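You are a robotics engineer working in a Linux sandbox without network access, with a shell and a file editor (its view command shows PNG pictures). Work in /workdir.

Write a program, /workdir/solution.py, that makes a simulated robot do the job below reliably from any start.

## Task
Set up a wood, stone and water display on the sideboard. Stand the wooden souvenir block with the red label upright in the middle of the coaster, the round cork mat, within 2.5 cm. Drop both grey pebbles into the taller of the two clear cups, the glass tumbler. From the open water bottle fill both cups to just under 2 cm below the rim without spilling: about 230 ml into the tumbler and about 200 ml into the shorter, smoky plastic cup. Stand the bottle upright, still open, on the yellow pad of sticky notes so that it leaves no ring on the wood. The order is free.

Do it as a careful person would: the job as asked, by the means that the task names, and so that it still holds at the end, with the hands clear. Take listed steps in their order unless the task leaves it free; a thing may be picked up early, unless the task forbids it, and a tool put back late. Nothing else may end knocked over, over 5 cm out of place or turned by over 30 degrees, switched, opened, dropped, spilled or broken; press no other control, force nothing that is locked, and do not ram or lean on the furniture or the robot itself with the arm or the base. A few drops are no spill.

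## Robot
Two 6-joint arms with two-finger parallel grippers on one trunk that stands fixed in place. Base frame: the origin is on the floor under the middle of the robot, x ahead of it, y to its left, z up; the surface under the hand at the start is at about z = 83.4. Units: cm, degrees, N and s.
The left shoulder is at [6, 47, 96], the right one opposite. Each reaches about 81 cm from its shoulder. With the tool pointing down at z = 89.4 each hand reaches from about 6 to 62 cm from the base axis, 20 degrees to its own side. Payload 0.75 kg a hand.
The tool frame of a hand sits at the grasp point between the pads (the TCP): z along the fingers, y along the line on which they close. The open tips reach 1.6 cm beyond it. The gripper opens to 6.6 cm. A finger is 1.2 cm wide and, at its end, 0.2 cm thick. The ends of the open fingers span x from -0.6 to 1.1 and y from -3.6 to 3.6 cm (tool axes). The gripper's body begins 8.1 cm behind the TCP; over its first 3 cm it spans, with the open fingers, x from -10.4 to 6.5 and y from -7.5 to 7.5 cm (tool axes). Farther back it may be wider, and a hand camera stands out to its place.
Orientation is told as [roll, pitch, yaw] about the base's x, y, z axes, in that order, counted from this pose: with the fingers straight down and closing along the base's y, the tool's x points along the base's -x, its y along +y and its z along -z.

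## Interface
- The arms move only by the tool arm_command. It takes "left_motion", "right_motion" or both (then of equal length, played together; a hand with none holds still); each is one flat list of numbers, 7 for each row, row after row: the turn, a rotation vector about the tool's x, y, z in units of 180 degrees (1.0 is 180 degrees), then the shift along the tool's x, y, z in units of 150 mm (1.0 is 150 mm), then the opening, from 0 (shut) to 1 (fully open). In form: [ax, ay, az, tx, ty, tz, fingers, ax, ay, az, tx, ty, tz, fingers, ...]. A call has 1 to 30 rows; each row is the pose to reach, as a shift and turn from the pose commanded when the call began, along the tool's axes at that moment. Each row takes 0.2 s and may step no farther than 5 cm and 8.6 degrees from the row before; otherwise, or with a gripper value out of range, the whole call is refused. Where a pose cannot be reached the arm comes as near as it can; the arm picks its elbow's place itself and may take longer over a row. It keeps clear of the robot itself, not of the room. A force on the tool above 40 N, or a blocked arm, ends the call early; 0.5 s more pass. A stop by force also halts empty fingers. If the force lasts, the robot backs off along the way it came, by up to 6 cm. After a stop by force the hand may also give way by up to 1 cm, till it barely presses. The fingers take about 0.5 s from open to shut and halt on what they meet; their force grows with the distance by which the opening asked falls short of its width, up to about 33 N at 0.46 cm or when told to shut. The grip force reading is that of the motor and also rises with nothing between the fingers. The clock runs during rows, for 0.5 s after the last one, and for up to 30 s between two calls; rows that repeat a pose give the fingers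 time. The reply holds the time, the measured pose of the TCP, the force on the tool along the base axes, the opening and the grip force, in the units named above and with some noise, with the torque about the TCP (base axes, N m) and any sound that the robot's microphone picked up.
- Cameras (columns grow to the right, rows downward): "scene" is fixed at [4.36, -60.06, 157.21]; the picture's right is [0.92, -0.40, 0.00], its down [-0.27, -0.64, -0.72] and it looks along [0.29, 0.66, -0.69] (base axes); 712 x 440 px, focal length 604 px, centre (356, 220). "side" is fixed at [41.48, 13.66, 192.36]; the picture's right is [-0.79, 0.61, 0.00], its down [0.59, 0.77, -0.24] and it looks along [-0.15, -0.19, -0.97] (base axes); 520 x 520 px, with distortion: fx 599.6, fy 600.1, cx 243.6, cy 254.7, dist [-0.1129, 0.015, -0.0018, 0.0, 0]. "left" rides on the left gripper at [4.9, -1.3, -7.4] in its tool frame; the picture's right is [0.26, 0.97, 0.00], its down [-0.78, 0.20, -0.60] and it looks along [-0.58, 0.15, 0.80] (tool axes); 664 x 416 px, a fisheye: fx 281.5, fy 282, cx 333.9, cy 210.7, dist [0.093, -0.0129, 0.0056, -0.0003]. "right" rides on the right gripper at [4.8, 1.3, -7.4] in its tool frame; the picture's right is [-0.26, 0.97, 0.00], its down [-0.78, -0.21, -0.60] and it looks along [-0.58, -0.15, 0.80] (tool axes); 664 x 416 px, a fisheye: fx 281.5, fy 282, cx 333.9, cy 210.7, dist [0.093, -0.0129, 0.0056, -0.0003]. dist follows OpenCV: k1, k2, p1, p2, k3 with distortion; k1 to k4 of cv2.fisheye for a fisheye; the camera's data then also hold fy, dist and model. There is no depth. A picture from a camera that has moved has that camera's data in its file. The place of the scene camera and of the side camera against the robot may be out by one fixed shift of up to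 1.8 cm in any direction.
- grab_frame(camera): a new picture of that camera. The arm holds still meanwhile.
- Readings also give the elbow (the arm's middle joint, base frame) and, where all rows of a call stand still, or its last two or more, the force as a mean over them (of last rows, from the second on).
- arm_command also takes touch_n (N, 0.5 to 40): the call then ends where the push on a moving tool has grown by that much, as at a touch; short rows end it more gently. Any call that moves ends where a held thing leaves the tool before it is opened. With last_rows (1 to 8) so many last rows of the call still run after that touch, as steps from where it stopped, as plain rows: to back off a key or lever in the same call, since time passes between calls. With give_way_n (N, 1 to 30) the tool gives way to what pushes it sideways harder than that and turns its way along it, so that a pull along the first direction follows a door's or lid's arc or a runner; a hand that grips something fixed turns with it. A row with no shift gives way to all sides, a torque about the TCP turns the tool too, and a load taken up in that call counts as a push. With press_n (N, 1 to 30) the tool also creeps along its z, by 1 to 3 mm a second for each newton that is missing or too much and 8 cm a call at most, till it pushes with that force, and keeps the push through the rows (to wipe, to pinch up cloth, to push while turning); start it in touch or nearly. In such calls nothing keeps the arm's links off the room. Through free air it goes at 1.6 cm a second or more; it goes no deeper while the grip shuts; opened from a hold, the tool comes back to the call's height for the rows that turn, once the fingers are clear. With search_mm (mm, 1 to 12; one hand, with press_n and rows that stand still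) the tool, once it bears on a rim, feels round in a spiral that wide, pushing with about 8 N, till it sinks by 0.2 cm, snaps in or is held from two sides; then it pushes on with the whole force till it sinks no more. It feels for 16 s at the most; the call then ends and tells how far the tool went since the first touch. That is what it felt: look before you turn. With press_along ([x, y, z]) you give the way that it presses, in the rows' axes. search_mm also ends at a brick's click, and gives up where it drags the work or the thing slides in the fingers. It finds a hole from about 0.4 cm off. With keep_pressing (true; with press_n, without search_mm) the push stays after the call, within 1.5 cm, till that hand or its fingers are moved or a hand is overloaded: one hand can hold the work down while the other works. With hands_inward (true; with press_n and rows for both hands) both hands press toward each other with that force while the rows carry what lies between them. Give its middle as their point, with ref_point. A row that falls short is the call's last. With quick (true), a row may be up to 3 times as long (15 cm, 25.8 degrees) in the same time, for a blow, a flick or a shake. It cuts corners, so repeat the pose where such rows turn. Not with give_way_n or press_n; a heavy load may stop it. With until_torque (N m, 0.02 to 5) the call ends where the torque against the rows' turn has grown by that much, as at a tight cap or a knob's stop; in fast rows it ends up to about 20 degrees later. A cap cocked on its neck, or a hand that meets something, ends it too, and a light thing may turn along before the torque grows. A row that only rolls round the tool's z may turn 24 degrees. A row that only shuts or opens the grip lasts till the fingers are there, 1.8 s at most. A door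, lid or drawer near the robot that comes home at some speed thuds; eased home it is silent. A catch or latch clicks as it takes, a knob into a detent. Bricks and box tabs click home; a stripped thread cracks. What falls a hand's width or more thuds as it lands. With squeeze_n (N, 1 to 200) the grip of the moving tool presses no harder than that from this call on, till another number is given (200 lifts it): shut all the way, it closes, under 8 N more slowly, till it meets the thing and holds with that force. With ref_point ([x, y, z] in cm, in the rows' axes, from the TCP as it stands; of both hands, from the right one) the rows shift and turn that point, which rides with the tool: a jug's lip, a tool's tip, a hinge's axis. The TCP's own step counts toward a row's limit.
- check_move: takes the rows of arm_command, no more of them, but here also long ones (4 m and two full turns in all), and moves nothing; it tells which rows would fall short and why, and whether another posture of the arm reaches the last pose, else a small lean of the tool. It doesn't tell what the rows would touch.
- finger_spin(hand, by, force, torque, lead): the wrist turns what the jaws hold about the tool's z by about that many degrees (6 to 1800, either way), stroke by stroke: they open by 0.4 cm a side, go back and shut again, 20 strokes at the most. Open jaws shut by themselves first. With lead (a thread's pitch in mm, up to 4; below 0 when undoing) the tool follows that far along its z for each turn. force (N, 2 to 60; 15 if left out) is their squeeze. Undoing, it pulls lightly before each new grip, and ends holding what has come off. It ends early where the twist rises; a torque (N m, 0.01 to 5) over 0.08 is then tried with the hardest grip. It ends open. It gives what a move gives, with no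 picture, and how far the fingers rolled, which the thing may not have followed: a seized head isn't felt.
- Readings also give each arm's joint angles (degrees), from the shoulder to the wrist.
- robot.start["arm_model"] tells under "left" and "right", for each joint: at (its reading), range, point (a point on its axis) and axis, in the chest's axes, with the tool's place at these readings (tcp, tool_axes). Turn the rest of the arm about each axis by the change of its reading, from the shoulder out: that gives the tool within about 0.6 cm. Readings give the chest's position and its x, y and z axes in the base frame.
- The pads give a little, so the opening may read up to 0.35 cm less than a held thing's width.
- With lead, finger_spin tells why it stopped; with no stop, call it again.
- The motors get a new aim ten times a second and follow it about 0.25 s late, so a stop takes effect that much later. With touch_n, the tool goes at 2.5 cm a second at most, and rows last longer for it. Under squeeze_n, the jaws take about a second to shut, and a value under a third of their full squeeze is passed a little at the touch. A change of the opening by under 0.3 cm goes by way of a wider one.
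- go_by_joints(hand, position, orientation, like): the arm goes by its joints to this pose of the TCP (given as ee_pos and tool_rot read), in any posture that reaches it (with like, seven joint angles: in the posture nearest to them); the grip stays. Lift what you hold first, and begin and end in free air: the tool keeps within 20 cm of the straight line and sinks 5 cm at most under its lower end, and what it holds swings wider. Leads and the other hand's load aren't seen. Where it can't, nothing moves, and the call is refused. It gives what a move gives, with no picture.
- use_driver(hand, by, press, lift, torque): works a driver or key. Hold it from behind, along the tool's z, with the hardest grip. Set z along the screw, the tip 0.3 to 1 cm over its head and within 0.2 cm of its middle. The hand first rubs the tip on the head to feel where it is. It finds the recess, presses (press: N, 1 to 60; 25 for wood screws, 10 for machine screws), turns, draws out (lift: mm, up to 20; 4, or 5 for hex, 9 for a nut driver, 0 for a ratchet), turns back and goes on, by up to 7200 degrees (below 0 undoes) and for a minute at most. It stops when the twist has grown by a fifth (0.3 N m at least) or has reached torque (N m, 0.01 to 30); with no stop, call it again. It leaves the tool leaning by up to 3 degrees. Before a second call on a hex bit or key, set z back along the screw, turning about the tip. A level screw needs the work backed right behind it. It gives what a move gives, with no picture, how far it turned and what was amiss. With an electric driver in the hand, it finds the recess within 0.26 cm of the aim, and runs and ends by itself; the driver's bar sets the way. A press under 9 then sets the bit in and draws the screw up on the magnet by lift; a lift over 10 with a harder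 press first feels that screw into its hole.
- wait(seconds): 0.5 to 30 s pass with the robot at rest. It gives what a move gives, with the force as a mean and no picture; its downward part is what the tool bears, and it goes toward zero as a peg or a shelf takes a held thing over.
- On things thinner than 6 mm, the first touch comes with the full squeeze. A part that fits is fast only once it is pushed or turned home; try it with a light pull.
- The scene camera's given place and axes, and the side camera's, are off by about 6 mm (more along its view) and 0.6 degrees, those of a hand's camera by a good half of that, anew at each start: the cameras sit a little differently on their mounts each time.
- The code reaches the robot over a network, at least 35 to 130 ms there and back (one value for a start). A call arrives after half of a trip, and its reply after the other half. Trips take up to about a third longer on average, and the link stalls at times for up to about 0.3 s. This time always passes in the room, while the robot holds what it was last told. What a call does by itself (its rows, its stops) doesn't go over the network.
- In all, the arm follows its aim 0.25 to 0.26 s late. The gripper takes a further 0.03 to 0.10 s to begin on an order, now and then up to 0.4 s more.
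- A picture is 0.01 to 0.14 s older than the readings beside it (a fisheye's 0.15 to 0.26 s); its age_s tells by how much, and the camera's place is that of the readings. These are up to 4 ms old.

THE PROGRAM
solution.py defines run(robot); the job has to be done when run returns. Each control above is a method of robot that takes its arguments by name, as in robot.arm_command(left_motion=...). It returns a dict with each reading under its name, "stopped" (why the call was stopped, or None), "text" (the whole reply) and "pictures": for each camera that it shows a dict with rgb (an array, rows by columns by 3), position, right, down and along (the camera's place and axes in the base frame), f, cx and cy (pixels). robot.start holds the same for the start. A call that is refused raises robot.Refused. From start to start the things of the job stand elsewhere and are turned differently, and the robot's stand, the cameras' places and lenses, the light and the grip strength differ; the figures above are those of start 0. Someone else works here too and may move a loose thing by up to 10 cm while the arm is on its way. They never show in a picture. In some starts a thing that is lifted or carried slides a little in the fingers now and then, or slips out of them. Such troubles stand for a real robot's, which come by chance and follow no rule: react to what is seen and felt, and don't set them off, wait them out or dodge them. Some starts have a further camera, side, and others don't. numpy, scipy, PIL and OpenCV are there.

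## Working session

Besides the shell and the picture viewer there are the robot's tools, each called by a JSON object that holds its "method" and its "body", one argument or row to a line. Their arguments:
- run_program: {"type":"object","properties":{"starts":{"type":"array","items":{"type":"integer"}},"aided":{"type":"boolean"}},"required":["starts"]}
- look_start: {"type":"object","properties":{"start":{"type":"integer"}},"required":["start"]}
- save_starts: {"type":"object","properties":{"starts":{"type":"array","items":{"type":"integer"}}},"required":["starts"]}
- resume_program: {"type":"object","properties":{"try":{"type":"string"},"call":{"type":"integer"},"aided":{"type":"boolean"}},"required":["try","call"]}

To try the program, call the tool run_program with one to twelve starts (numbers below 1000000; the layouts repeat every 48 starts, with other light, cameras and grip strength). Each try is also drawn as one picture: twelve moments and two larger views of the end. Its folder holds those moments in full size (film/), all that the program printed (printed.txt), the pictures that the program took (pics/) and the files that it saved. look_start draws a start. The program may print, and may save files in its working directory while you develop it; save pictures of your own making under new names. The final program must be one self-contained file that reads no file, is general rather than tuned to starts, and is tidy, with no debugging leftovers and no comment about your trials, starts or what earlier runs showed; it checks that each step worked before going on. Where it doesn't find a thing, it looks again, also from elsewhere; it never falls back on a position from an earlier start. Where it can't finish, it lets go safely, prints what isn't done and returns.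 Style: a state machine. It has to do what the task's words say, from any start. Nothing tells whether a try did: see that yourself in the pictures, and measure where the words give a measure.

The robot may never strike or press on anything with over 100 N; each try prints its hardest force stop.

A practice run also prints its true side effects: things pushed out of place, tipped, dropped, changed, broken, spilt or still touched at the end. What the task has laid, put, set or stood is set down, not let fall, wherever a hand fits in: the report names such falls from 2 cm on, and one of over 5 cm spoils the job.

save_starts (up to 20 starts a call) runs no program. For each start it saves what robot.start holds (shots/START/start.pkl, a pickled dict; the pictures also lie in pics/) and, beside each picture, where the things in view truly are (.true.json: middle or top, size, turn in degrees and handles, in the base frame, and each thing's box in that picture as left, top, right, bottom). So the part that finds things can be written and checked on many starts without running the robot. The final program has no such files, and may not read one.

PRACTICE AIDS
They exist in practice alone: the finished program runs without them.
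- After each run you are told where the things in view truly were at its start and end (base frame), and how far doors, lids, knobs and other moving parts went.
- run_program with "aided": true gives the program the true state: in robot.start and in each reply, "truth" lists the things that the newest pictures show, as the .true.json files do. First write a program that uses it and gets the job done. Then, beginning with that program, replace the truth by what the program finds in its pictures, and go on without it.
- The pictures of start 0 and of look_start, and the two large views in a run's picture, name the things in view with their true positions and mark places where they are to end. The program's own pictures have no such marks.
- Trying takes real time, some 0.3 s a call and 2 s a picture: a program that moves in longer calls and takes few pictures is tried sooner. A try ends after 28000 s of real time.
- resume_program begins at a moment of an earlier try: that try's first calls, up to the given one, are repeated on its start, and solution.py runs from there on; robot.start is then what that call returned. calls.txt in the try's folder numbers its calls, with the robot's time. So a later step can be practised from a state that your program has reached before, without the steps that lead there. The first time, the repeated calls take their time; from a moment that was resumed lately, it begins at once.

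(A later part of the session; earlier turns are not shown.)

```bash
cd /workdir && wc -l src/*.py && cat src/00_head.py src/10_view.py src/20_arm.py
```

```text
    87 src/00_head.py
   155 src/10_view.py
    45 src/20_arm.py
   108 src/30_calib.py
   251 src/40_shapes.py
   201 src/50_plan.py
    96 src/55_scene.py
   280 src/60_hand.py
   164 src/70_choose.py
   135 src/80_water.py
   427 src/90_job.py
  1949 total
"""Set up the wood, stone and water display on the sideboard.

All lengths are in cm and all places in the robot's base frame.
"""
import copy
import itertools

import cv2
import numpy as np
from scipy.optimize import least_squares
from scipy.sparse.csgraph import dijkstra
from scipy.spatial.transform import Rotation

TABLE, TABLE_DEPTH = 83.4, 33.0
UP = np.array([0.0, 0.0, 1.0])
TOOL_DOWN = np.diag([-1.0, 1.0, -1.0])
FULL_OPENING = 6.6
CHANCE = np.random.default_rng(0)


# ---------------------------------------------------------------- geometry

def unit(v):
    v = np.asarray(v, float)
    return v / (np.linalg.norm(v, axis=-1, keepdims=True) + 1e-12)


def turn(rotvec):
    """Rotation matrices of rotation vectors (radians)."""
    return Rotation.from_rotvec(np.array(rotvec, float)).as_matrix()


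def turn_of(matrix):
    """Rotation vectors (radians) of rotation matrices."""
    return Rotation.from_matrix(matrix).as_rotvec()


def heading_vector(degrees):
    return np.array([np.cos(np.radians(degrees)), np.sin(np.radians(degrees)), 0.0])


def heading_of(v):
    return float(np.degrees(np.arctan2(v[1], v[0])))


def tilt_of(axes):
    return float(np.degrees(np.arccos(min(axes[2, 2], 1.0))))


def tool_axes(heading, dip, roll=0.0):
    """Axes of a tool that points to a heading, dips below the level and is rolled about itself."""
    angles = np.stack(np.broadcast_arrays(heading, 90.0 + np.asarray(dip), roll), -1)
    return Rotation.from_euler("ZYZ", angles, degrees=True).as_matrix()


def on_table(xy, height=0.0):
    return np.insert(np.asarray(xy, float)[..., :2], 2, TABLE + height, axis=-1)


def flat_distance(a, b):
    return float(np.hypot(a[0] - b[0], a[1] - b[1]))


def polyline(corners, spacing, closed=False):
    """Points and tangents along the straight pieces between corners."""
    corners = np.asarray(corners, float)
    if closed:
        corners = np.vstack([corners, corners[:1]])
    points, tangents = [], []
    for a, b in zip(corners[:-1], corners[1:]):
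        count = max(2, int(round(np.linalg.norm(b - a) / spacing)))
        points.append(a + (b - a) * ((np.arange(count) + 0.5) / count)[:, None])
        tangents.append(np.tile(unit(b - a), (count, 1)))
    return np.vstack(points), np.vstack(tangents)


def circle(radius, height, count):
    """Points and tangents of a level circle round the z axis."""
    a = (np.arange(count) + 0.5) * 2 * np.pi / count
    return (np.c_[radius * np.cos(a), radius * np.sin(a), np.full(count, float(height))],
            np.c_[-np.sin(a), np.cos(a), np.zeros(count)])


def joined(*parts):
    return tuple(np.concatenate(column, axis=-2) for column in zip(*parts))


# ---------------------------------------------------------------- pictures

def sample(image, uv):
    """Bilinear samples of an image at pixels of any array shape; zero outside."""
    flat = np.asarray(uv, np.float32).reshape(-1, 2)
    count = len(flat)
    flat = np.concatenate([flat, np.zeros((-count % 1024, 2), np.float32)]).reshape(-1, 1024, 2)
    out = cv2.remap(image, flat, None, cv2.INTER_LINEAR)
    return out.reshape((-1,) + image.shape[2:])[:count].reshape(np.shape(uv)[:-1] + image.shape[2:])


class Camera:
    """A hand's fisheye camera at a place, with its axes as the columns of a matrix."""

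    def __init__(self, picture):
        self.place = np.array(picture["position"], float)
        self.axes = turn(turn_of(np.array([picture[k] for k in ("right", "down", "along")], float).T))
        self.focal = np.array([picture["f"], picture.get("fy", picture["f"])], float)
        self.centre = np.array([picture["cx"], picture["cy"]], float)
        self.dist = [float(k) for k in picture["dist"][:4]]
        self.size = picture["rgb"].shape[:2]

    def posed(self, place, axes):
        other = copy.copy(self)
        other.place, other.axes = place, axes
        return other

    def _stretch(self, angle):
        k, a2 = self.dist, angle * angle
        return 1 + a2 * (k[0] + a2 * (k[1] + a2 * (k[2] + a2 * k[3])))

    def pixels(self, points):
        local = (np.asarray(points) - self.place) @ self.axes
        radius = np.hypot(local[..., 0], local[..., 1]) + 1e-9
        angle = np.minimum(np.arctan2(radius, local[..., 2]), 1.6)
        return local[..., :2] * (angle * self._stretch(angle) / radius)[..., None] * self.focal + self.centre

    def rays(self, uv):
        m = (np.asarray(uv, float) - self.centre) / self.focal
        radius = np.hypot(m[..., 0], m[..., 1]) + 1e-9
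        angle = radius
        for _ in range(8):
            angle = radius / self._stretch(angle)
        return np.concatenate([m * (np.sin(angle) / radius)[..., None], np.cos(angle)[..., None]], -1) @ self.axes.T

    def ground(self, uv, height=0.0):
        """Where pixels meet the level plane at a height over the sideboard."""
        ray = self.rays(uv)
        return self.place + ray * ((TABLE + height - self.place[2]) / np.minimum(ray[..., 2], -1e-3))[..., None]

    def carried(self, place, axes):
        """This camera, given in a tool's frame, with the tool at a pose."""
        return self.posed(place + axes @ self.place, axes @ self.axes)

    def outline(self, points, tangents):
        """Pixels and picture normals of points on curves."""
        uv = self.pixels(points)
        along = unit(self.pixels(points + 0.05 * tangents) - uv)
        return uv, np.stack([-along[..., 1], along[..., 0]], -1)


def log_colours(rgb):
    """The picture's logarithm, whose differences hardly depend on the light."""
    return np.log(rgb.astype(np.float32) + 14.0)


def edge_tensor(log):
    """Products of the colour gradients, with the grey ones counting most."""
    log = cv2.GaussianBlur(log, (0, 0), 0.7)
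    grey = log.mean(2, keepdims=True)
    log = grey + 0.6 * (log - grey)
    gx, gy = cv2.Scharr(log, -1, 1, 0, scale=1 / 32), cv2.Scharr(log, -1, 0, 1, scale=1 / 32)
    return np.dstack([(gx * gx).mean(2), (gx * gy).mean(2), (gy * gy).mean(2)])


def edge_strength(tensor, uv, normals):
    """How fast the picture changes along the normals."""
    t = sample(tensor, uv)
    nx, ny = normals[..., 0], normals[..., 1]
    return np.sqrt(np.maximum(t[..., 0] * nx * nx + 2 * t[..., 1] * nx * ny + t[..., 2] * ny * ny, 0))


def edge_field(tensor, spread, floor):
    """The edges' directions as doubled-angle vectors of length up to one."""
    t = cv2.GaussianBlur(tensor, (0, 0), spread)
    energy = t[..., 0] + t[..., 2] + floor ** 2
    return np.dstack([(t[..., 0] - t[..., 2]) / energy, 2 * t[..., 1] / energy])


def edge_agreement(field, uv, normals):
    """From -1 to 1: how well the picture's edges run along an outline. Texture gives about 0."""
    f = sample(field, uv)
    nx, ny = normals[..., 0], normals[..., 1]
    return f[..., 0] * (nx * nx - ny * ny) + f[..., 1] * 2 * nx * ny


def grid(*axes):
    return np.stack(np.meshgrid(*axes, indexing="ij"), -1).reshape(-1, len(axes))


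def span(reach, step):
    count = int(round(reach / step))
    return np.arange(-count, count + 1) * step


# A finger's corners in tool axes; y counts from its pad.
FINGER_EDGES = (
    [(2.14, 2.04, -3.64), (0.82, 0.15, 1.92)],
    [(0.82, 0.0, 1.92), (0.17, -0.1, 1.39), (-2.44, 0.61, -5.05)],
    [(-1.6, 0.66, -5.33), (0.41, 0.06, -0.21), (1.15, 0.5, -4.2), (1.9, 0.64, -4.95)],
    [(1.8, 0.64, -5.42), (-1.6, 0.66, -5.33)],
)
FINGER_SOLIDS = (
    [(0.82, 0.0, 1.92), (0.82, 0.2, 1.92), (0.17, -0.1, 1.39), (2.14, 2.04, -3.64), (1.83, 0.62, -3.49),
     (-2.44, 0.61, -5.05), (-2.4, 0.61, -5.6), (-2.4, 2.4, -5.6)],
    [(x, y, z) for y in (0.62, 2.5) for x, z in
     ((1.9, -3.55), (2.5, -4.1), (2.72, -4.8), (2.55, -5.4), (2.0, -5.75), (-1.7, -5.75))],
    [(x, y, z) for y in (0.62, 2.5) for x in (-1.7, 2.0) for z in (-5.7, -8.0)],
)


def at_opening(points, side, opening):
    return (np.asarray(points, float) + [-0.05, opening / 2, -0.22]) * [1, side, 1]


def finger_mask(mount, opening, margin):
    """Where a hand's camera sees past its own fingers and inside the lens's circle."""
    mask = np.zeros(mount.size, np.uint8)
    cv2.circle(mask, tuple(int(c) for c in mount.centre), 338, 1, -1)
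    for side in (-1, 1):
        for solid in FINGER_SOLIDS:
            corners = at_opening(solid, side, opening)
            share = np.linspace(0, 1, 7)[:, None, None, None]
            chords = (corners[:, None] * share + corners[None] * (1 - share)).reshape(-1, 3)
            cv2.fillConvexPoly(mask, cv2.convexHull(np.round(mount.pixels(chords)).astype(np.int32)), 0)
    mask[:2] = mask[-2:] = mask[:, :2] = mask[:, -2:] = 0
    return cv2.erode(mask, cv2.getStructuringElement(cv2.MORPH_ELLIPSE, (2 * margin + 1,) * 2))


def calibrate_mount(mount, rgb):
    """The camera's true place on the hand, from where it shows the open fingers."""
    tensor = edge_tensor(log_colours(rgb))
    points, tangents = joined(*[polyline(at_opening(edge, side, FULL_OPENING), 0.25)
                                for edge in FINGER_EDGES for side in (-1, 1)])
    field = edge_field(tensor, 2.5, 0.02)
    shifts = grid(*[span(0.72, 0.08)] * 3)
    _, normals = mount.outline(points, tangents)
    best = shifts[np.argmax(edge_agreement(field, mount.pixels(points - shifts[:, None]), normals).mean(1))]
    for step in (0.03, 0.01):
        shifts = best + grid(*[span(4 * step, step)] * 3)
        strength = edge_strength(tensor, mount.pixels(points - shifts[:, None]), normals)
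        best = shifts[np.argmax(np.sqrt(strength).mean(1))]
    return mount.posed(mount.place + best, mount.axes)


# ---------------------------------------------------------------- the arms' kinematics

JOINT_RANGES = np.radians([[-175, 175], [-104, 70], [2, 178], [-175, 175], [-105, 126], [-175, 175]])
UPPER_ARM, ELBOW_OFFSET, FOREARM, WRIST_TO_TCP = 30.0, 5.95, 30.0, 19.97
SHOULDERS = {"left": np.array([6.0, 47.0, 96.0]), "right": np.array([6.0, -47.0, 96.0])}
JOINT_SIGNS = {"left": np.array([-1, 1, 1, -1, 1, -1]), "right": np.ones(6)}


def about(axis, angles):
    """Rotation matrices about the base's y (1) or z (2) axis, for angles of any array shape."""
    a, b = (axis + 1) % 3, (axis + 2) % 3
    matrix = np.zeros(np.shape(angles) + (3, 3))
    matrix[..., axis, axis] = 1
    matrix[..., a, a] = matrix[..., b, b] = np.cos(angles)
    matrix[..., b, a] = np.sin(angles)
    matrix[..., a, b] = -np.sin(angles)
    return matrix


def forward(side, joints):
    """The TCP, the tool's axes and the elbow for joint angles."""
    q = np.moveaxis(joints * JOINT_SIGNS[side], -1, 0)
    upper = about(2, q[0]) @ about(1, q[1])
    elbow = SHOULDERS[side] + upper @ [ELBOW_OFFSET, 0, UPPER_ARM]
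    fore = upper @ about(1, q[2])
    axes = fore @ about(2, q[3]) @ about(1, q[4]) @ about(2, q[5])
    return elbow + FOREARM * fore[..., 2] + WRIST_TO_TCP * axes[..., 2], axes, elbow


def inverse(side, place, axes, bend):
    """Joint angles for tool poses with the wrist bent one way (1) or the other (-1), and the degrees they spare."""
    wrist = place - WRIST_TO_TCP * axes[..., 2] - SHOULDERS[side]
    upper, lean = np.hypot(ELBOW_OFFSET, UPPER_ARM), np.arctan2(ELBOW_OFFSET, UPPER_ARM)
    cosine = ((wrist ** 2).sum(-1) - upper ** 2 - FOREARM ** 2) / (2 * upper * FOREARM)
    knee = np.arccos(np.clip(cosine, -1, 1))
    q1 = np.arctan2(wrist[..., 1], wrist[..., 0])
    q2 = (np.arctan2(np.hypot(wrist[..., 0], wrist[..., 1]), wrist[..., 2]) - lean
          - np.arctan2(FOREARM * np.sin(knee), upper + FOREARM * np.cos(knee)))
    hand = np.swapaxes(about(2, q1) @ about(1, q2 + knee + lean), -1, -2) @ axes
    joints = np.stack([q1, q2, knee + lean, np.arctan2(bend * hand[..., 1, 2], bend * hand[..., 0, 2]),
                       bend * np.arccos(np.clip(hand[..., 2, 2], -1, 1)),
                       np.arctan2(bend * hand[..., 2, 1], -bend * hand[..., 2, 0])], -1) * JOINT_SIGNS[side]
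    spare = np.minimum(joints - JOINT_RANGES[:, 0], JOINT_RANGES[:, 1] - joints).min(-1)
    spare_reach = upper + FOREARM - 0.5 - np.linalg.norm(wrist, axis=-1)
    return joints, np.minimum(np.degrees(np.minimum(spare, np.abs(joints[..., 4]) - 0.15)), 4.0 * spare_reach)
```

```bash
cd /workdir && cat src/90_job.py
```

```text
# ---------------------------------------------------------------- the job

# Poses high over the sideboard: x, y and z of the TCP, and the tool's heading and dip.
HOMES = {"left": (24, 44, 117, 0, 85), "right": (26, -46, 117, 0, 85)}
SURVEYS = (
    {"right": [(28, -46, 116, 0, 85), (28, -30, 116, 0, 85), (28, -14, 116, 0, 85), (26, -3, 113, 10, 78),
               (36, -13, 114, 0, 85), (37, -26, 115, 0, 88), (36, -41, 115, 0, 88)],
     "left": [(26, 30, 116, 0, 85), (26, 14, 116, 0, 85), (26, 3, 113, -10, 78)]},
    {"right": [(20, -38, 113, 15, 80), (20, -20, 113, 0, 80), (31, -9, 113, -30, 85), (35, -34, 113, 30, 85)],
     "left": [(20, 22, 113, 0, 80), (20, 5, 113, -20, 80), (31, 9, 113, -30, 85)]},
)
PATIENCE, WATCHER_SLACK = 5, 1.1
# Each task's wording, the thing that it moves and the thing that it needs for that.
TASKS = {"block": ("stand the block on the coaster", "block", "coaster"),
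         "pebble 1": ("drop one pebble into the tumbler", "pebble 1", "tumbler"),
         "pebble 2": ("drop the other pebble into the tumbler", "pebble 2", "tumbler"),
         "tumbler": ("fill the tumbler", "bottle", "tumbler"),
         "cup": ("fill the plastic cup", "bottle", "cup"),
         "bottle": ("stand the bottle on the pad", "bottle", "pad")}
# The point of a thing that is to stand on the middle of its support, and how far off it may be.
ANCHORS = {"block": (BLOCK_ANCHOR, 1.6), "bottle": (np.zeros(3), 1.2)}


def pose_of(values):
    return np.array(values[:3], float), tool_axes(*values[3:])


class Job:
    """A state machine: each state is a method that returns the next one."""

    def __init__(self, robot):
        self.robot = robot
        self.left, self.right = self.hands = Hand(robot, "left"), Hand(robot, "right")
        self.scene, self.water = Scene(), Water()
        self.views, self.surveys = [], list(SURVEYS)
        self.tasks, self.task, self.doubted = list(TASKS), None, None
        self.failures = dict.fromkeys([None, *TASKS], 0)
        self.pour_way = self.gauge = None

    def run(self):
        state = self.survey
        while state:
            try:
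                state = state()
            except (Trouble, self.robot.Refused) as trouble:
                print(f"Trouble: {trouble}.")
                self.failures[self.task] += 1
                state = self.recover if self.failures[self.task] < 2 * PATIENCE else None
        for task in self.tasks:
            print(f"Not done: {TASKS[task][0]}.")

    # -------------------------------------------------------- means that the states share

    def other(self, hand):
        return self.left if hand is self.right else self.right

    def holder_of(self, name):
        return next((hand for hand in self.hands if hand.load == name), None)

    def standing(self, *without):
        """The places of the things that no hand holds."""
        return self.scene.without(self.left.load, self.right.load, *without)

    def obstacles(self, hand, *without):
        return Obstacles(self.standing(*without), self.other(hand).room, self.doubted)

    def go_home(self, hand):
        home = inverse(hand.side, *pose_of(HOMES[hand.side]), 1)[0]
        if not hand.load and np.abs(hand.target - home).max() > 0.15:
            hand.travel(home, self.obstacles(hand))

    def uncovered(self, view, name):
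        """A view for finding a thing, without what may lie over it or is being carried."""
        flat = SHAPES[kind_of(name)].middle[2] < 1
        for cover in LOAD_BALLS:
            holder = self.holder_of(cover)
            if cover != name and (holder or (flat and cover in self.scene.places)):
                view = view.hiding(cover, *(holder.held_pose() if holder else self.scene.frame(cover)))
        return view

    def find(self, name, tries=(0, 13, 13, 20, 30)):
        """Look for a thing from one place after another, each time within a reach. Tells whether it was found."""
        views = []
        for reach in tries:
            options = [(viewpoint(hand, name, self.standing() | {name: self.scene.places[name]}, self.other(hand).room,
                                  [70, 60, 80, 50, 40], [30, 36, 42, 49, 55], [view.camera.place for view in views],
                                  self.doubted), hand) for hand in self.hands if hand.load not in LOAD_BALLS]
            choice, hand = min(options, key=lambda option: option[0].cost)
            if not hand.load:
                hand.set_fingers(FULL_OPENING)
            hand.travel(choice.or_trouble(f"look for the {name}").joints[0], self.obstacles(hand))
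            views.append(self.uncovered(hand.look(), name))
            if reach and self.scene.refind(name, views, reach, unturned=len(views) < 4):
                return True
        return False

    def confirm(self, name, view, slack=0.0):
        """A thing's origin and axes in a view. It is trouble if it is not where the move was planned for.

        slack: so much of the difference is put down to the seeing hand, if the other one is going to act.
        """
        seen, known = self.scene.spot(name, self.uncovered(view, name)), self.scene.frame(name)[0]
        if seen is None or flat_distance(seen[0], known) > 2.2:
            self.doubted = name
            raise Trouble(f"the {name} is not where it was")
        share = 1 - slack / max(flat_distance(seen[0], known), slack, 0.01)
        self.scene.put(name, known + share * (seen[0] - known), seen[1])
        return seen

    def watch_pose(self, hand, name, room):
        """A pose from which a hand sees a thing while the other arm fills a room."""
        return viewpoint(hand, name, self.standing(), np.vstack([room, self.other(hand).room]),
                         [52, 45, 60, 36], [22, 26, 30, 35, 40, 46, 52])

    def post(self, hand, choice, name):
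        hand.set_fingers(FULL_OPENING)
        if np.abs(choice.or_trouble(f"watch the {name}").joints[0] - hand.target).max() > 0.01:
            hand.travel(choice.joints[0], self.obstacles(hand))

    def carry(self, hand, place, axes, step=2.0, swing=5.0):
        """Take the held thing to a tool pose. The other arm goes home if it is in the way."""
        path = hand.route_to(hand.solve(place, axes), Obstacles(self.standing(), vague=self.doubted))
        if (Obstacles({}, self.other(hand).room).distance(hand.body.centres(path)) - hand.body.radii).min() < 3.0:
            self.go_home(self.other(hand))
        hand.follow(path, step, swing)

    def hover(self, hand, choice):
        """Bring the held thing over its support, and the other hand to watch. Gives that hand's view."""
        watcher, support = self.other(hand), SUPPORTS[hand.load][0]
        self.carry(hand, choice.places[0] + HOVER * UP, choice.axes[0])
        hand.settle(0.4)
        self.post(watcher, self.watch_pose(watcher, support, Body(hand.side, FULL_OPENING).room(choice.joints)), support)
        return watcher.look()

    def set_down(self, hand, origin, axes, way_out):
        """Stand the held thing at a pose, let go and leave by steps from there."""
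        name, (place, tool) = hand.load, hand.tool_for(origin, axes)
        hand.touch_down(place, tool, 2.4)
        self.scene.put(name, *hand.held_pose())
        hand.way_out = [(hand.pose[0] + step, tool) for step in way_out]
        hand.release(FULL_OPENING if name in LOAD_BALLS else PEBBLE_OPENING)
        hand.back_out()

    def tip(self, tilt, swing):
        """Tilt the bottle over the cup, and reckon what runs out meanwhile."""
        hand, name = self.right, self.task
        tilts = np.linspace(tilt_of(hand.goal[1] @ hand.grip[1]), tilt, 8)[1:]
        before, then = hand.tilt, hand.time
        hand.catch_up(0.5)
        hand.follow(hand.solve(*pouring_poses(hand.grip, name, self.scene.places[name], self.pour_way, tilts)), swing=swing)
        self.water.run(name, (before, hand.tilt), hand.time - then)

    def read_level(self, calm):
        scores = self.gauge.scores(self.left.look(still=False), Body("right", self.right.width).room(self.right.joints))
        self.water.weigh(self.task, self.gauge.levels, scores, calm)

    # -------------------------------------------------------- states that look and decide

    def survey(self):
        """Photograph the sideboard from above with both hands, calibrate the arms and find the things."""
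        self.views = self.views or [hand.view_of(self.robot.start["pictures"][hand.side]) for hand in self.hands]
        poses = self.surveys.pop(0)
        self.left.line(*pose_of(HOMES["left"]))
        for hand in (self.right, self.left):
            for values in poses[hand.side]:
                hand.line(*pose_of(values))
                self.views.append(hand.look())
            hand.line(*pose_of(HOMES[hand.side]))
        for hand, offsets in zip(self.hands, calibrate_arms(self.views).values()):
            hand.target, hand.offsets = hand.target + offsets - hand.offsets, offsets
        self.scene.survey(self.views)
        missing = [name for name in NEEDED if name not in self.scene.places]
        if missing:
            print(f"Not seen: {', '.join(missing)}.")
        return self.survey if missing and self.surveys else self.choose

    def choose(self):
        """Take up the next task that is open and has not failed too often."""
        self.task = next((task for task in self.tasks if self.failures[task] < PATIENCE
                          and all(name in self.scene.places for name in TASKS[task][1:])), None)
        thing = self.task and TASKS[self.task][1]
        if any(hand.load not in (None, thing) for hand in self.hands):
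            self.task = None
            return self.put_back
        if not self.task:
            return self.finish
        if not self.holder_of(thing):
            return {"block": self.pick_block, "pebble": self.pick_pebble, "bottle": self.pick_bottle}[kind_of(thing)]
        return {"block": self.place_block, "pebble": self.drop_pebble, "tumbler": self.aim_bottle,
                "cup": self.aim_bottle, "bottle": self.place_bottle}[kind_of(self.task)]

    def recover(self):
        """Come to a safe pose after trouble, and look for what is not where it was thought to be."""
        for hand in self.hands:
            if hand.load and not hand.holds:
                self.doubted, hand.way_out = hand.load, []
                self.scene.put(hand.load, *hand.held_pose())
                hand.release(FULL_OPENING)
            if hand.load == "bottle" and hand.tilt > POUR_TILTS[0] + 5 and self.task in RIMS:
                self.tip(POUR_TILTS[0], 6.0)
            if not hand.load and hand.opening == 0:
                hand.set_fingers(PEBBLE_OPENING if kind_of(self.task or "block") == "pebble" else FULL_OPENING)
            hand.back_out()
            if self.doubted or hand.halted:
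                hand.rise(29.0 if self.doubted == "bottle" else 22.0, Obstacles(self.standing(self.doubted),
                                                                               self.other(hand).room))
            if hand.halted and hand.load not in LOAD_BALLS:
                hand.take_posture(hand.target)
        if self.doubted and self.failures[self.task] < PATIENCE:
            if not self.find(self.doubted):
                raise Trouble(f"the {self.doubted} is not to be seen")
        self.doubted = None
        return self.survey if self.surveys and not self.scene.places else self.choose

    def check_stand(self):
        """See that the thing that was set down stands on the middle of its support."""
        name = self.task
        support, (anchor, tolerance) = SUPPORTS[name][0], ANCHORS[name]
        if not self.find(name):
            raise Trouble(f"the {name} is not to be seen")
        origin, axes = self.scene.frame(name)
        if flat_distance(origin + axes @ anchor, self.scene.places[support]) > tolerance:
            raise Trouble(f"the {name} is not in the middle of the {support}")
        self.tasks.remove(name)
        return self.choose

    def put_back(self):
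        """Return a held thing whose task is given up to where it was taken from."""
        hand = self.left if self.left.load else self.right
        frame = self.scene.frame(hand.load)
        place, tool = hand.tool_for(*frame)
        self.carry(hand, place + HOVER * UP, tool)
        self.set_down(hand, *frame, [back - place for back, _ in hand.way_in])
        return self.choose

    def finish(self):
        for hand in self.hands:
            self.go_home(hand)

    # -------------------------------------------------------- the block

    def pick_block(self):
        pose, spot = self.scene.places["block"], on_table(self.scene.places["coaster"], COASTER_HEIGHT)
        obstacles = Obstacles(self.scene.without("block", "coaster"))
        choice, hand = min(((block_pick(hand, pose, spot, obstacles), hand) for hand in self.hands),
                           key=lambda option: option[0].cost)
        choice.or_trouble("grasp the block")
        self.go_home(self.other(hand))
        hand.set_fingers(FULL_OPENING)
        hand.travel(choice.joints[0], self.obstacles(hand))
        origin, axes = self.confirm("block", hand.look())
        place, tool, width, _ = (column[choice.values] for column in block_grasps(self.scene.places["block"]))
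        place = place + (origin[2] - TABLE) * UP
        hand.way_out = [(place - STAND_OFF * tool[:, 2], tool)]
        for back in (STAND_OFF / 2, 0.0):
            hand.line(place - back * tool[:, 2], tool, step=1.5)
            hand.settle()
        hand.grasp("block", origin, axes, (width - 0.7, width + 0.7), 200)
        hand.shift(HOVER * UP, step=1.0)
        hand.settle(0.5)
        return self.place_block

    def place_block(self):
        hand = self.holder_of("block")
        yaw = np.radians(heading_of(hand.held_pose()[1][:, 0]))
        choice = block_set_down(hand, hand.grip, on_table(self.scene.places["coaster"], COASTER_HEIGHT), yaw,
                                Obstacles(self.standing("coaster")), (hand.bend,)).or_trouble("set the block down")
        view = self.hover(hand, choice)
        hand.check_grip(view)
        middle, axes = self.confirm("coaster", view)[0] + COASTER_HEIGHT * UP, about(2, choice.values)
        self.set_down(hand, middle - axes @ BLOCK_ANCHOR, axes, choice.places[1:] - choice.places[0])
        return self.check_stand

    # -------------------------------------------------------- the pebbles

    def pick_pebble(self):
        hand, name = self.right, self.task
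        choice = pebble_pick(hand, self.scene.places[name], Obstacles(self.scene.without(name)))
        if choice.cost > 30 and "bottle" in self.tasks and self.failures["bottle"] < PATIENCE and "pad" in self.scene.places:
            if pebble_pick(hand, self.scene.places[name], Obstacles(self.scene.without(name, "bottle"))).cost < 30:
                self.tasks.sort(key=lambda task: task != "bottle")
                return self.choose
        choice.or_trouble("grasp the pebble")
        self.go_home(self.left)
        hand.set_fingers(PEBBLE_OPENING)
        hand.travel(choice.joints[0], self.obstacles(hand))
        tool = choice.axes[0]
        origin, axes = self.confirm(name, hand.look())
        off, near, _, place, _ = pebble_way(origin, tool)
        hand.way_out = [(near, tool), (off, tool)]
        hand.line(near, tool, step=1.5)
        hand.settle(0.3, 2)
        hand.touch_down(place, tool, 0.8)
        hand.grasp(name, origin, axes, (1.0, 3.2), 20)
        hand.shift(HOVER * UP, step=1.0)
        return self.drop_pebble

    def drop_pebble(self):
        hand, name = self.right, self.task
        choice = pebble_drop(hand, self.scene.places["tumbler"], Obstacles(self.standing("tumbler")))
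        self.carry(hand, choice.or_trouble("reach into the tumbler").places[0], choice.axes[0], swing=7.0)
        origin, tool = self.confirm("tumbler", hand.look())[0], choice.axes[0]
        place = origin + (TUMBLER_RIM[0] - 0.8) * UP - tool @ [0.45, 0, 0]
        hand.way_out = [(place - STAND_OFF * tool[:, 2], tool)]
        hand.line(place - 3.5 * tool[:, 2], tool, step=1.5)
        hand.settle()
        hand.line(place, step=1.0)
        hand.settle(0.3)
        hand.release(hand.held_width + 1.0)
        self.scene.put(name, origin, np.eye(3))
        hand.back_out()
        return self.check_pebble

    def check_pebble(self):
        """See the pebble in the tumbler, or else make sure that it does not lie beside it."""
        name = self.task
        due = 3 - sum(kind_of(task) == "pebble" for task in self.tasks)
        if self.scene.pebbles_inside(self.right.look()) < due and self.find(name, (0, 0, 13)):
            raise Trouble("the pebble fell beside the tumbler")
        del self.scene.places[name]
        self.tasks.remove(name)
        return self.choose

    # -------------------------------------------------------- the bottle

    def bottle_pick(self):
        """The grasp that suits the bottle's place and all that is still to be done with it."""
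        places, obstacles, options = self.scene.places, Obstacles(self.scene.without("bottle")), []
        for dip, bend in itertools.product((10, 20), (1, -1)):
            grip = bottle_grip(dip)
            later = [pour_choice(grip, name, places[name], obstacles, bend)
                     for name in RIMS if name in self.tasks and name in places]
            if "pad" in places:
                later.append(bottle_stand(grip, on_table(places["pad"], PAD_HEIGHT), obstacles, bend))
            ahead = sum(choice.costs_from(STAND_YAWS) for choice in later)
            options.append(bottle_stand(grip, self.scene.frame("bottle")[0], obstacles, bend, np.minimum(ahead / 2, 60)))
        return min(options, key=lambda choice: choice.cost).or_trouble("grasp the bottle")

    def pick_bottle(self):
        """The fingers hardly span the bottle, so they come in at its cone and slide down."""
        hand, choice = self.right, self.bottle_pick()
        self.go_home(self.left)
        hand.set_fingers(FULL_OPENING)
        hand.travel(choice.joints[-1], self.obstacles(hand))
        tool = choice.axes[0]
        for height in (CONE_HEIGHT, 14.5):
            origin, axes = self.confirm("bottle", hand.look())
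            cone = origin + CONE_HEIGHT * axes[:, 2]
            hand.way_out = [(cone, tool), (cone + choice.places[2] - choice.places[1], tool)]
            hand.line(origin + height * axes[:, 2], tool, step=1.2)
            hand.settle(0.12)
        hand.line(origin + GRASP_HEIGHT * axes[:, 2], step=0.5)
        hand.settle(0.2, 2)
        if "bottle" not in self.tasks:
            self.tasks.append("bottle")
        axes = axes @ about(2, choice.values - self.scene.places["bottle"][2])
        self.scene.put("bottle", origin, axes)
        hand.grasp("bottle", origin, axes, (5.4, 6.4), 200)
        hand.shift(HOVER * UP, step=0.8)
        hand.settle(0.5)
        return self.choose

    def aim_bottle(self):
        """Bring the bottle's lip over a cup, from a side that leaves the other hand a good view of the level."""
        hand, name, others = self.right, self.task, self.standing()
        hand.check_grip(hand.look())
        options = []
        for _ in range(4):
            ways = [choice.values[0] for choice, _ in options]
            choice = pour_choice(hand.grip, name, others[name], Obstacles(others), hand.bend, ways, hand.heading)
            options.append((choice, self.watch_pose(self.left, name, hand.body.room(choice.joints[[0, 2, 4, 5]]))))
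        choice, eye = min(options, key=lambda option: option[0].cost + option[1].cost)
        self.pour_way = choice.or_trouble(f"pour into the {name}").values
        self.post(self.left, eye, name)
        self.confirm(name, self.left.look(), WATCHER_SLACK)
        self.carry(hand, choice.places[0], choice.axes[0], step=1.5, swing=3.5)
        hand.settle(0.4)
        hand.check_grip(hand.look())
        self.post(self.left, eye, name)
        view = self.left.look()
        self.gauge = Gauge(name, view, *self.confirm(name, view, WATCHER_SLACK))
        self.water.doubt_tilt()
        return self.pour

    def pour(self):
        """Keep a thin stream running, which dwindles as the level nears its mark."""
        hand, name, water = self.right, self.task, self.water
        self.tip(max(water.tilt_for(1.5) - 2, POUR_TILTS[0]), 3.0)
        for count in range(1, 61):
            missing = water.missing(name)
            if missing < 3:
                break
            self.tip(min(water.tilt_for(np.clip(missing / 3, 5.5, 15)), hand.tilt + 2.5), 8.0)
            if count % (3 if missing > 70 else 2) == 0 and water.running(name) and water.missing(name) > 8:
                self.read_level(calm=False)
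        self.tip(hand.tilt - 14, 8.0)
        self.tip(POUR_TILTS[0], 4.0)
        return self.check_level

    def check_level(self):
        """Read the level once the water is calm, and top the cup up if it is short and the bottle is not empty."""
        name, water = self.task, self.water
        self.right.rest(0.9)
        self.read_level(calm=True)
        self.failures[name] += 1
        if water.missing(name) > 7 and self.failures[name] < PATIENCE - 1 and np.median(water.content) > 5:
            return self.pour
        if abs(water.missing(name)) < 20:
            self.tasks.remove(name)
        else:
            print(f"The {name} has {-water.missing(name):+.0f} ml against its mark.")
            self.failures[name] = PATIENCE
        return self.choose

    def place_bottle(self):
        hand = self.right
        choice = bottle_stand(hand.grip, on_table(self.scene.places["pad"], PAD_HEIGHT), Obstacles(self.standing()),
                              hand.bend, turning(STAND_YAWS, hand.heading)).or_trouble("stand the bottle on the pad")
        self.confirm("pad", self.hover(hand, choice), WATCHER_SLACK)
        middle = on_table(self.scene.places["pad"], PAD_HEIGHT)
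        hand.check_grip(hand.look())
        self.set_down(hand, middle, about(2, choice.values), choice.places[1:] - choice.places[0])
        return self.check_stand


def run(robot):
    Job(robot).run()
```

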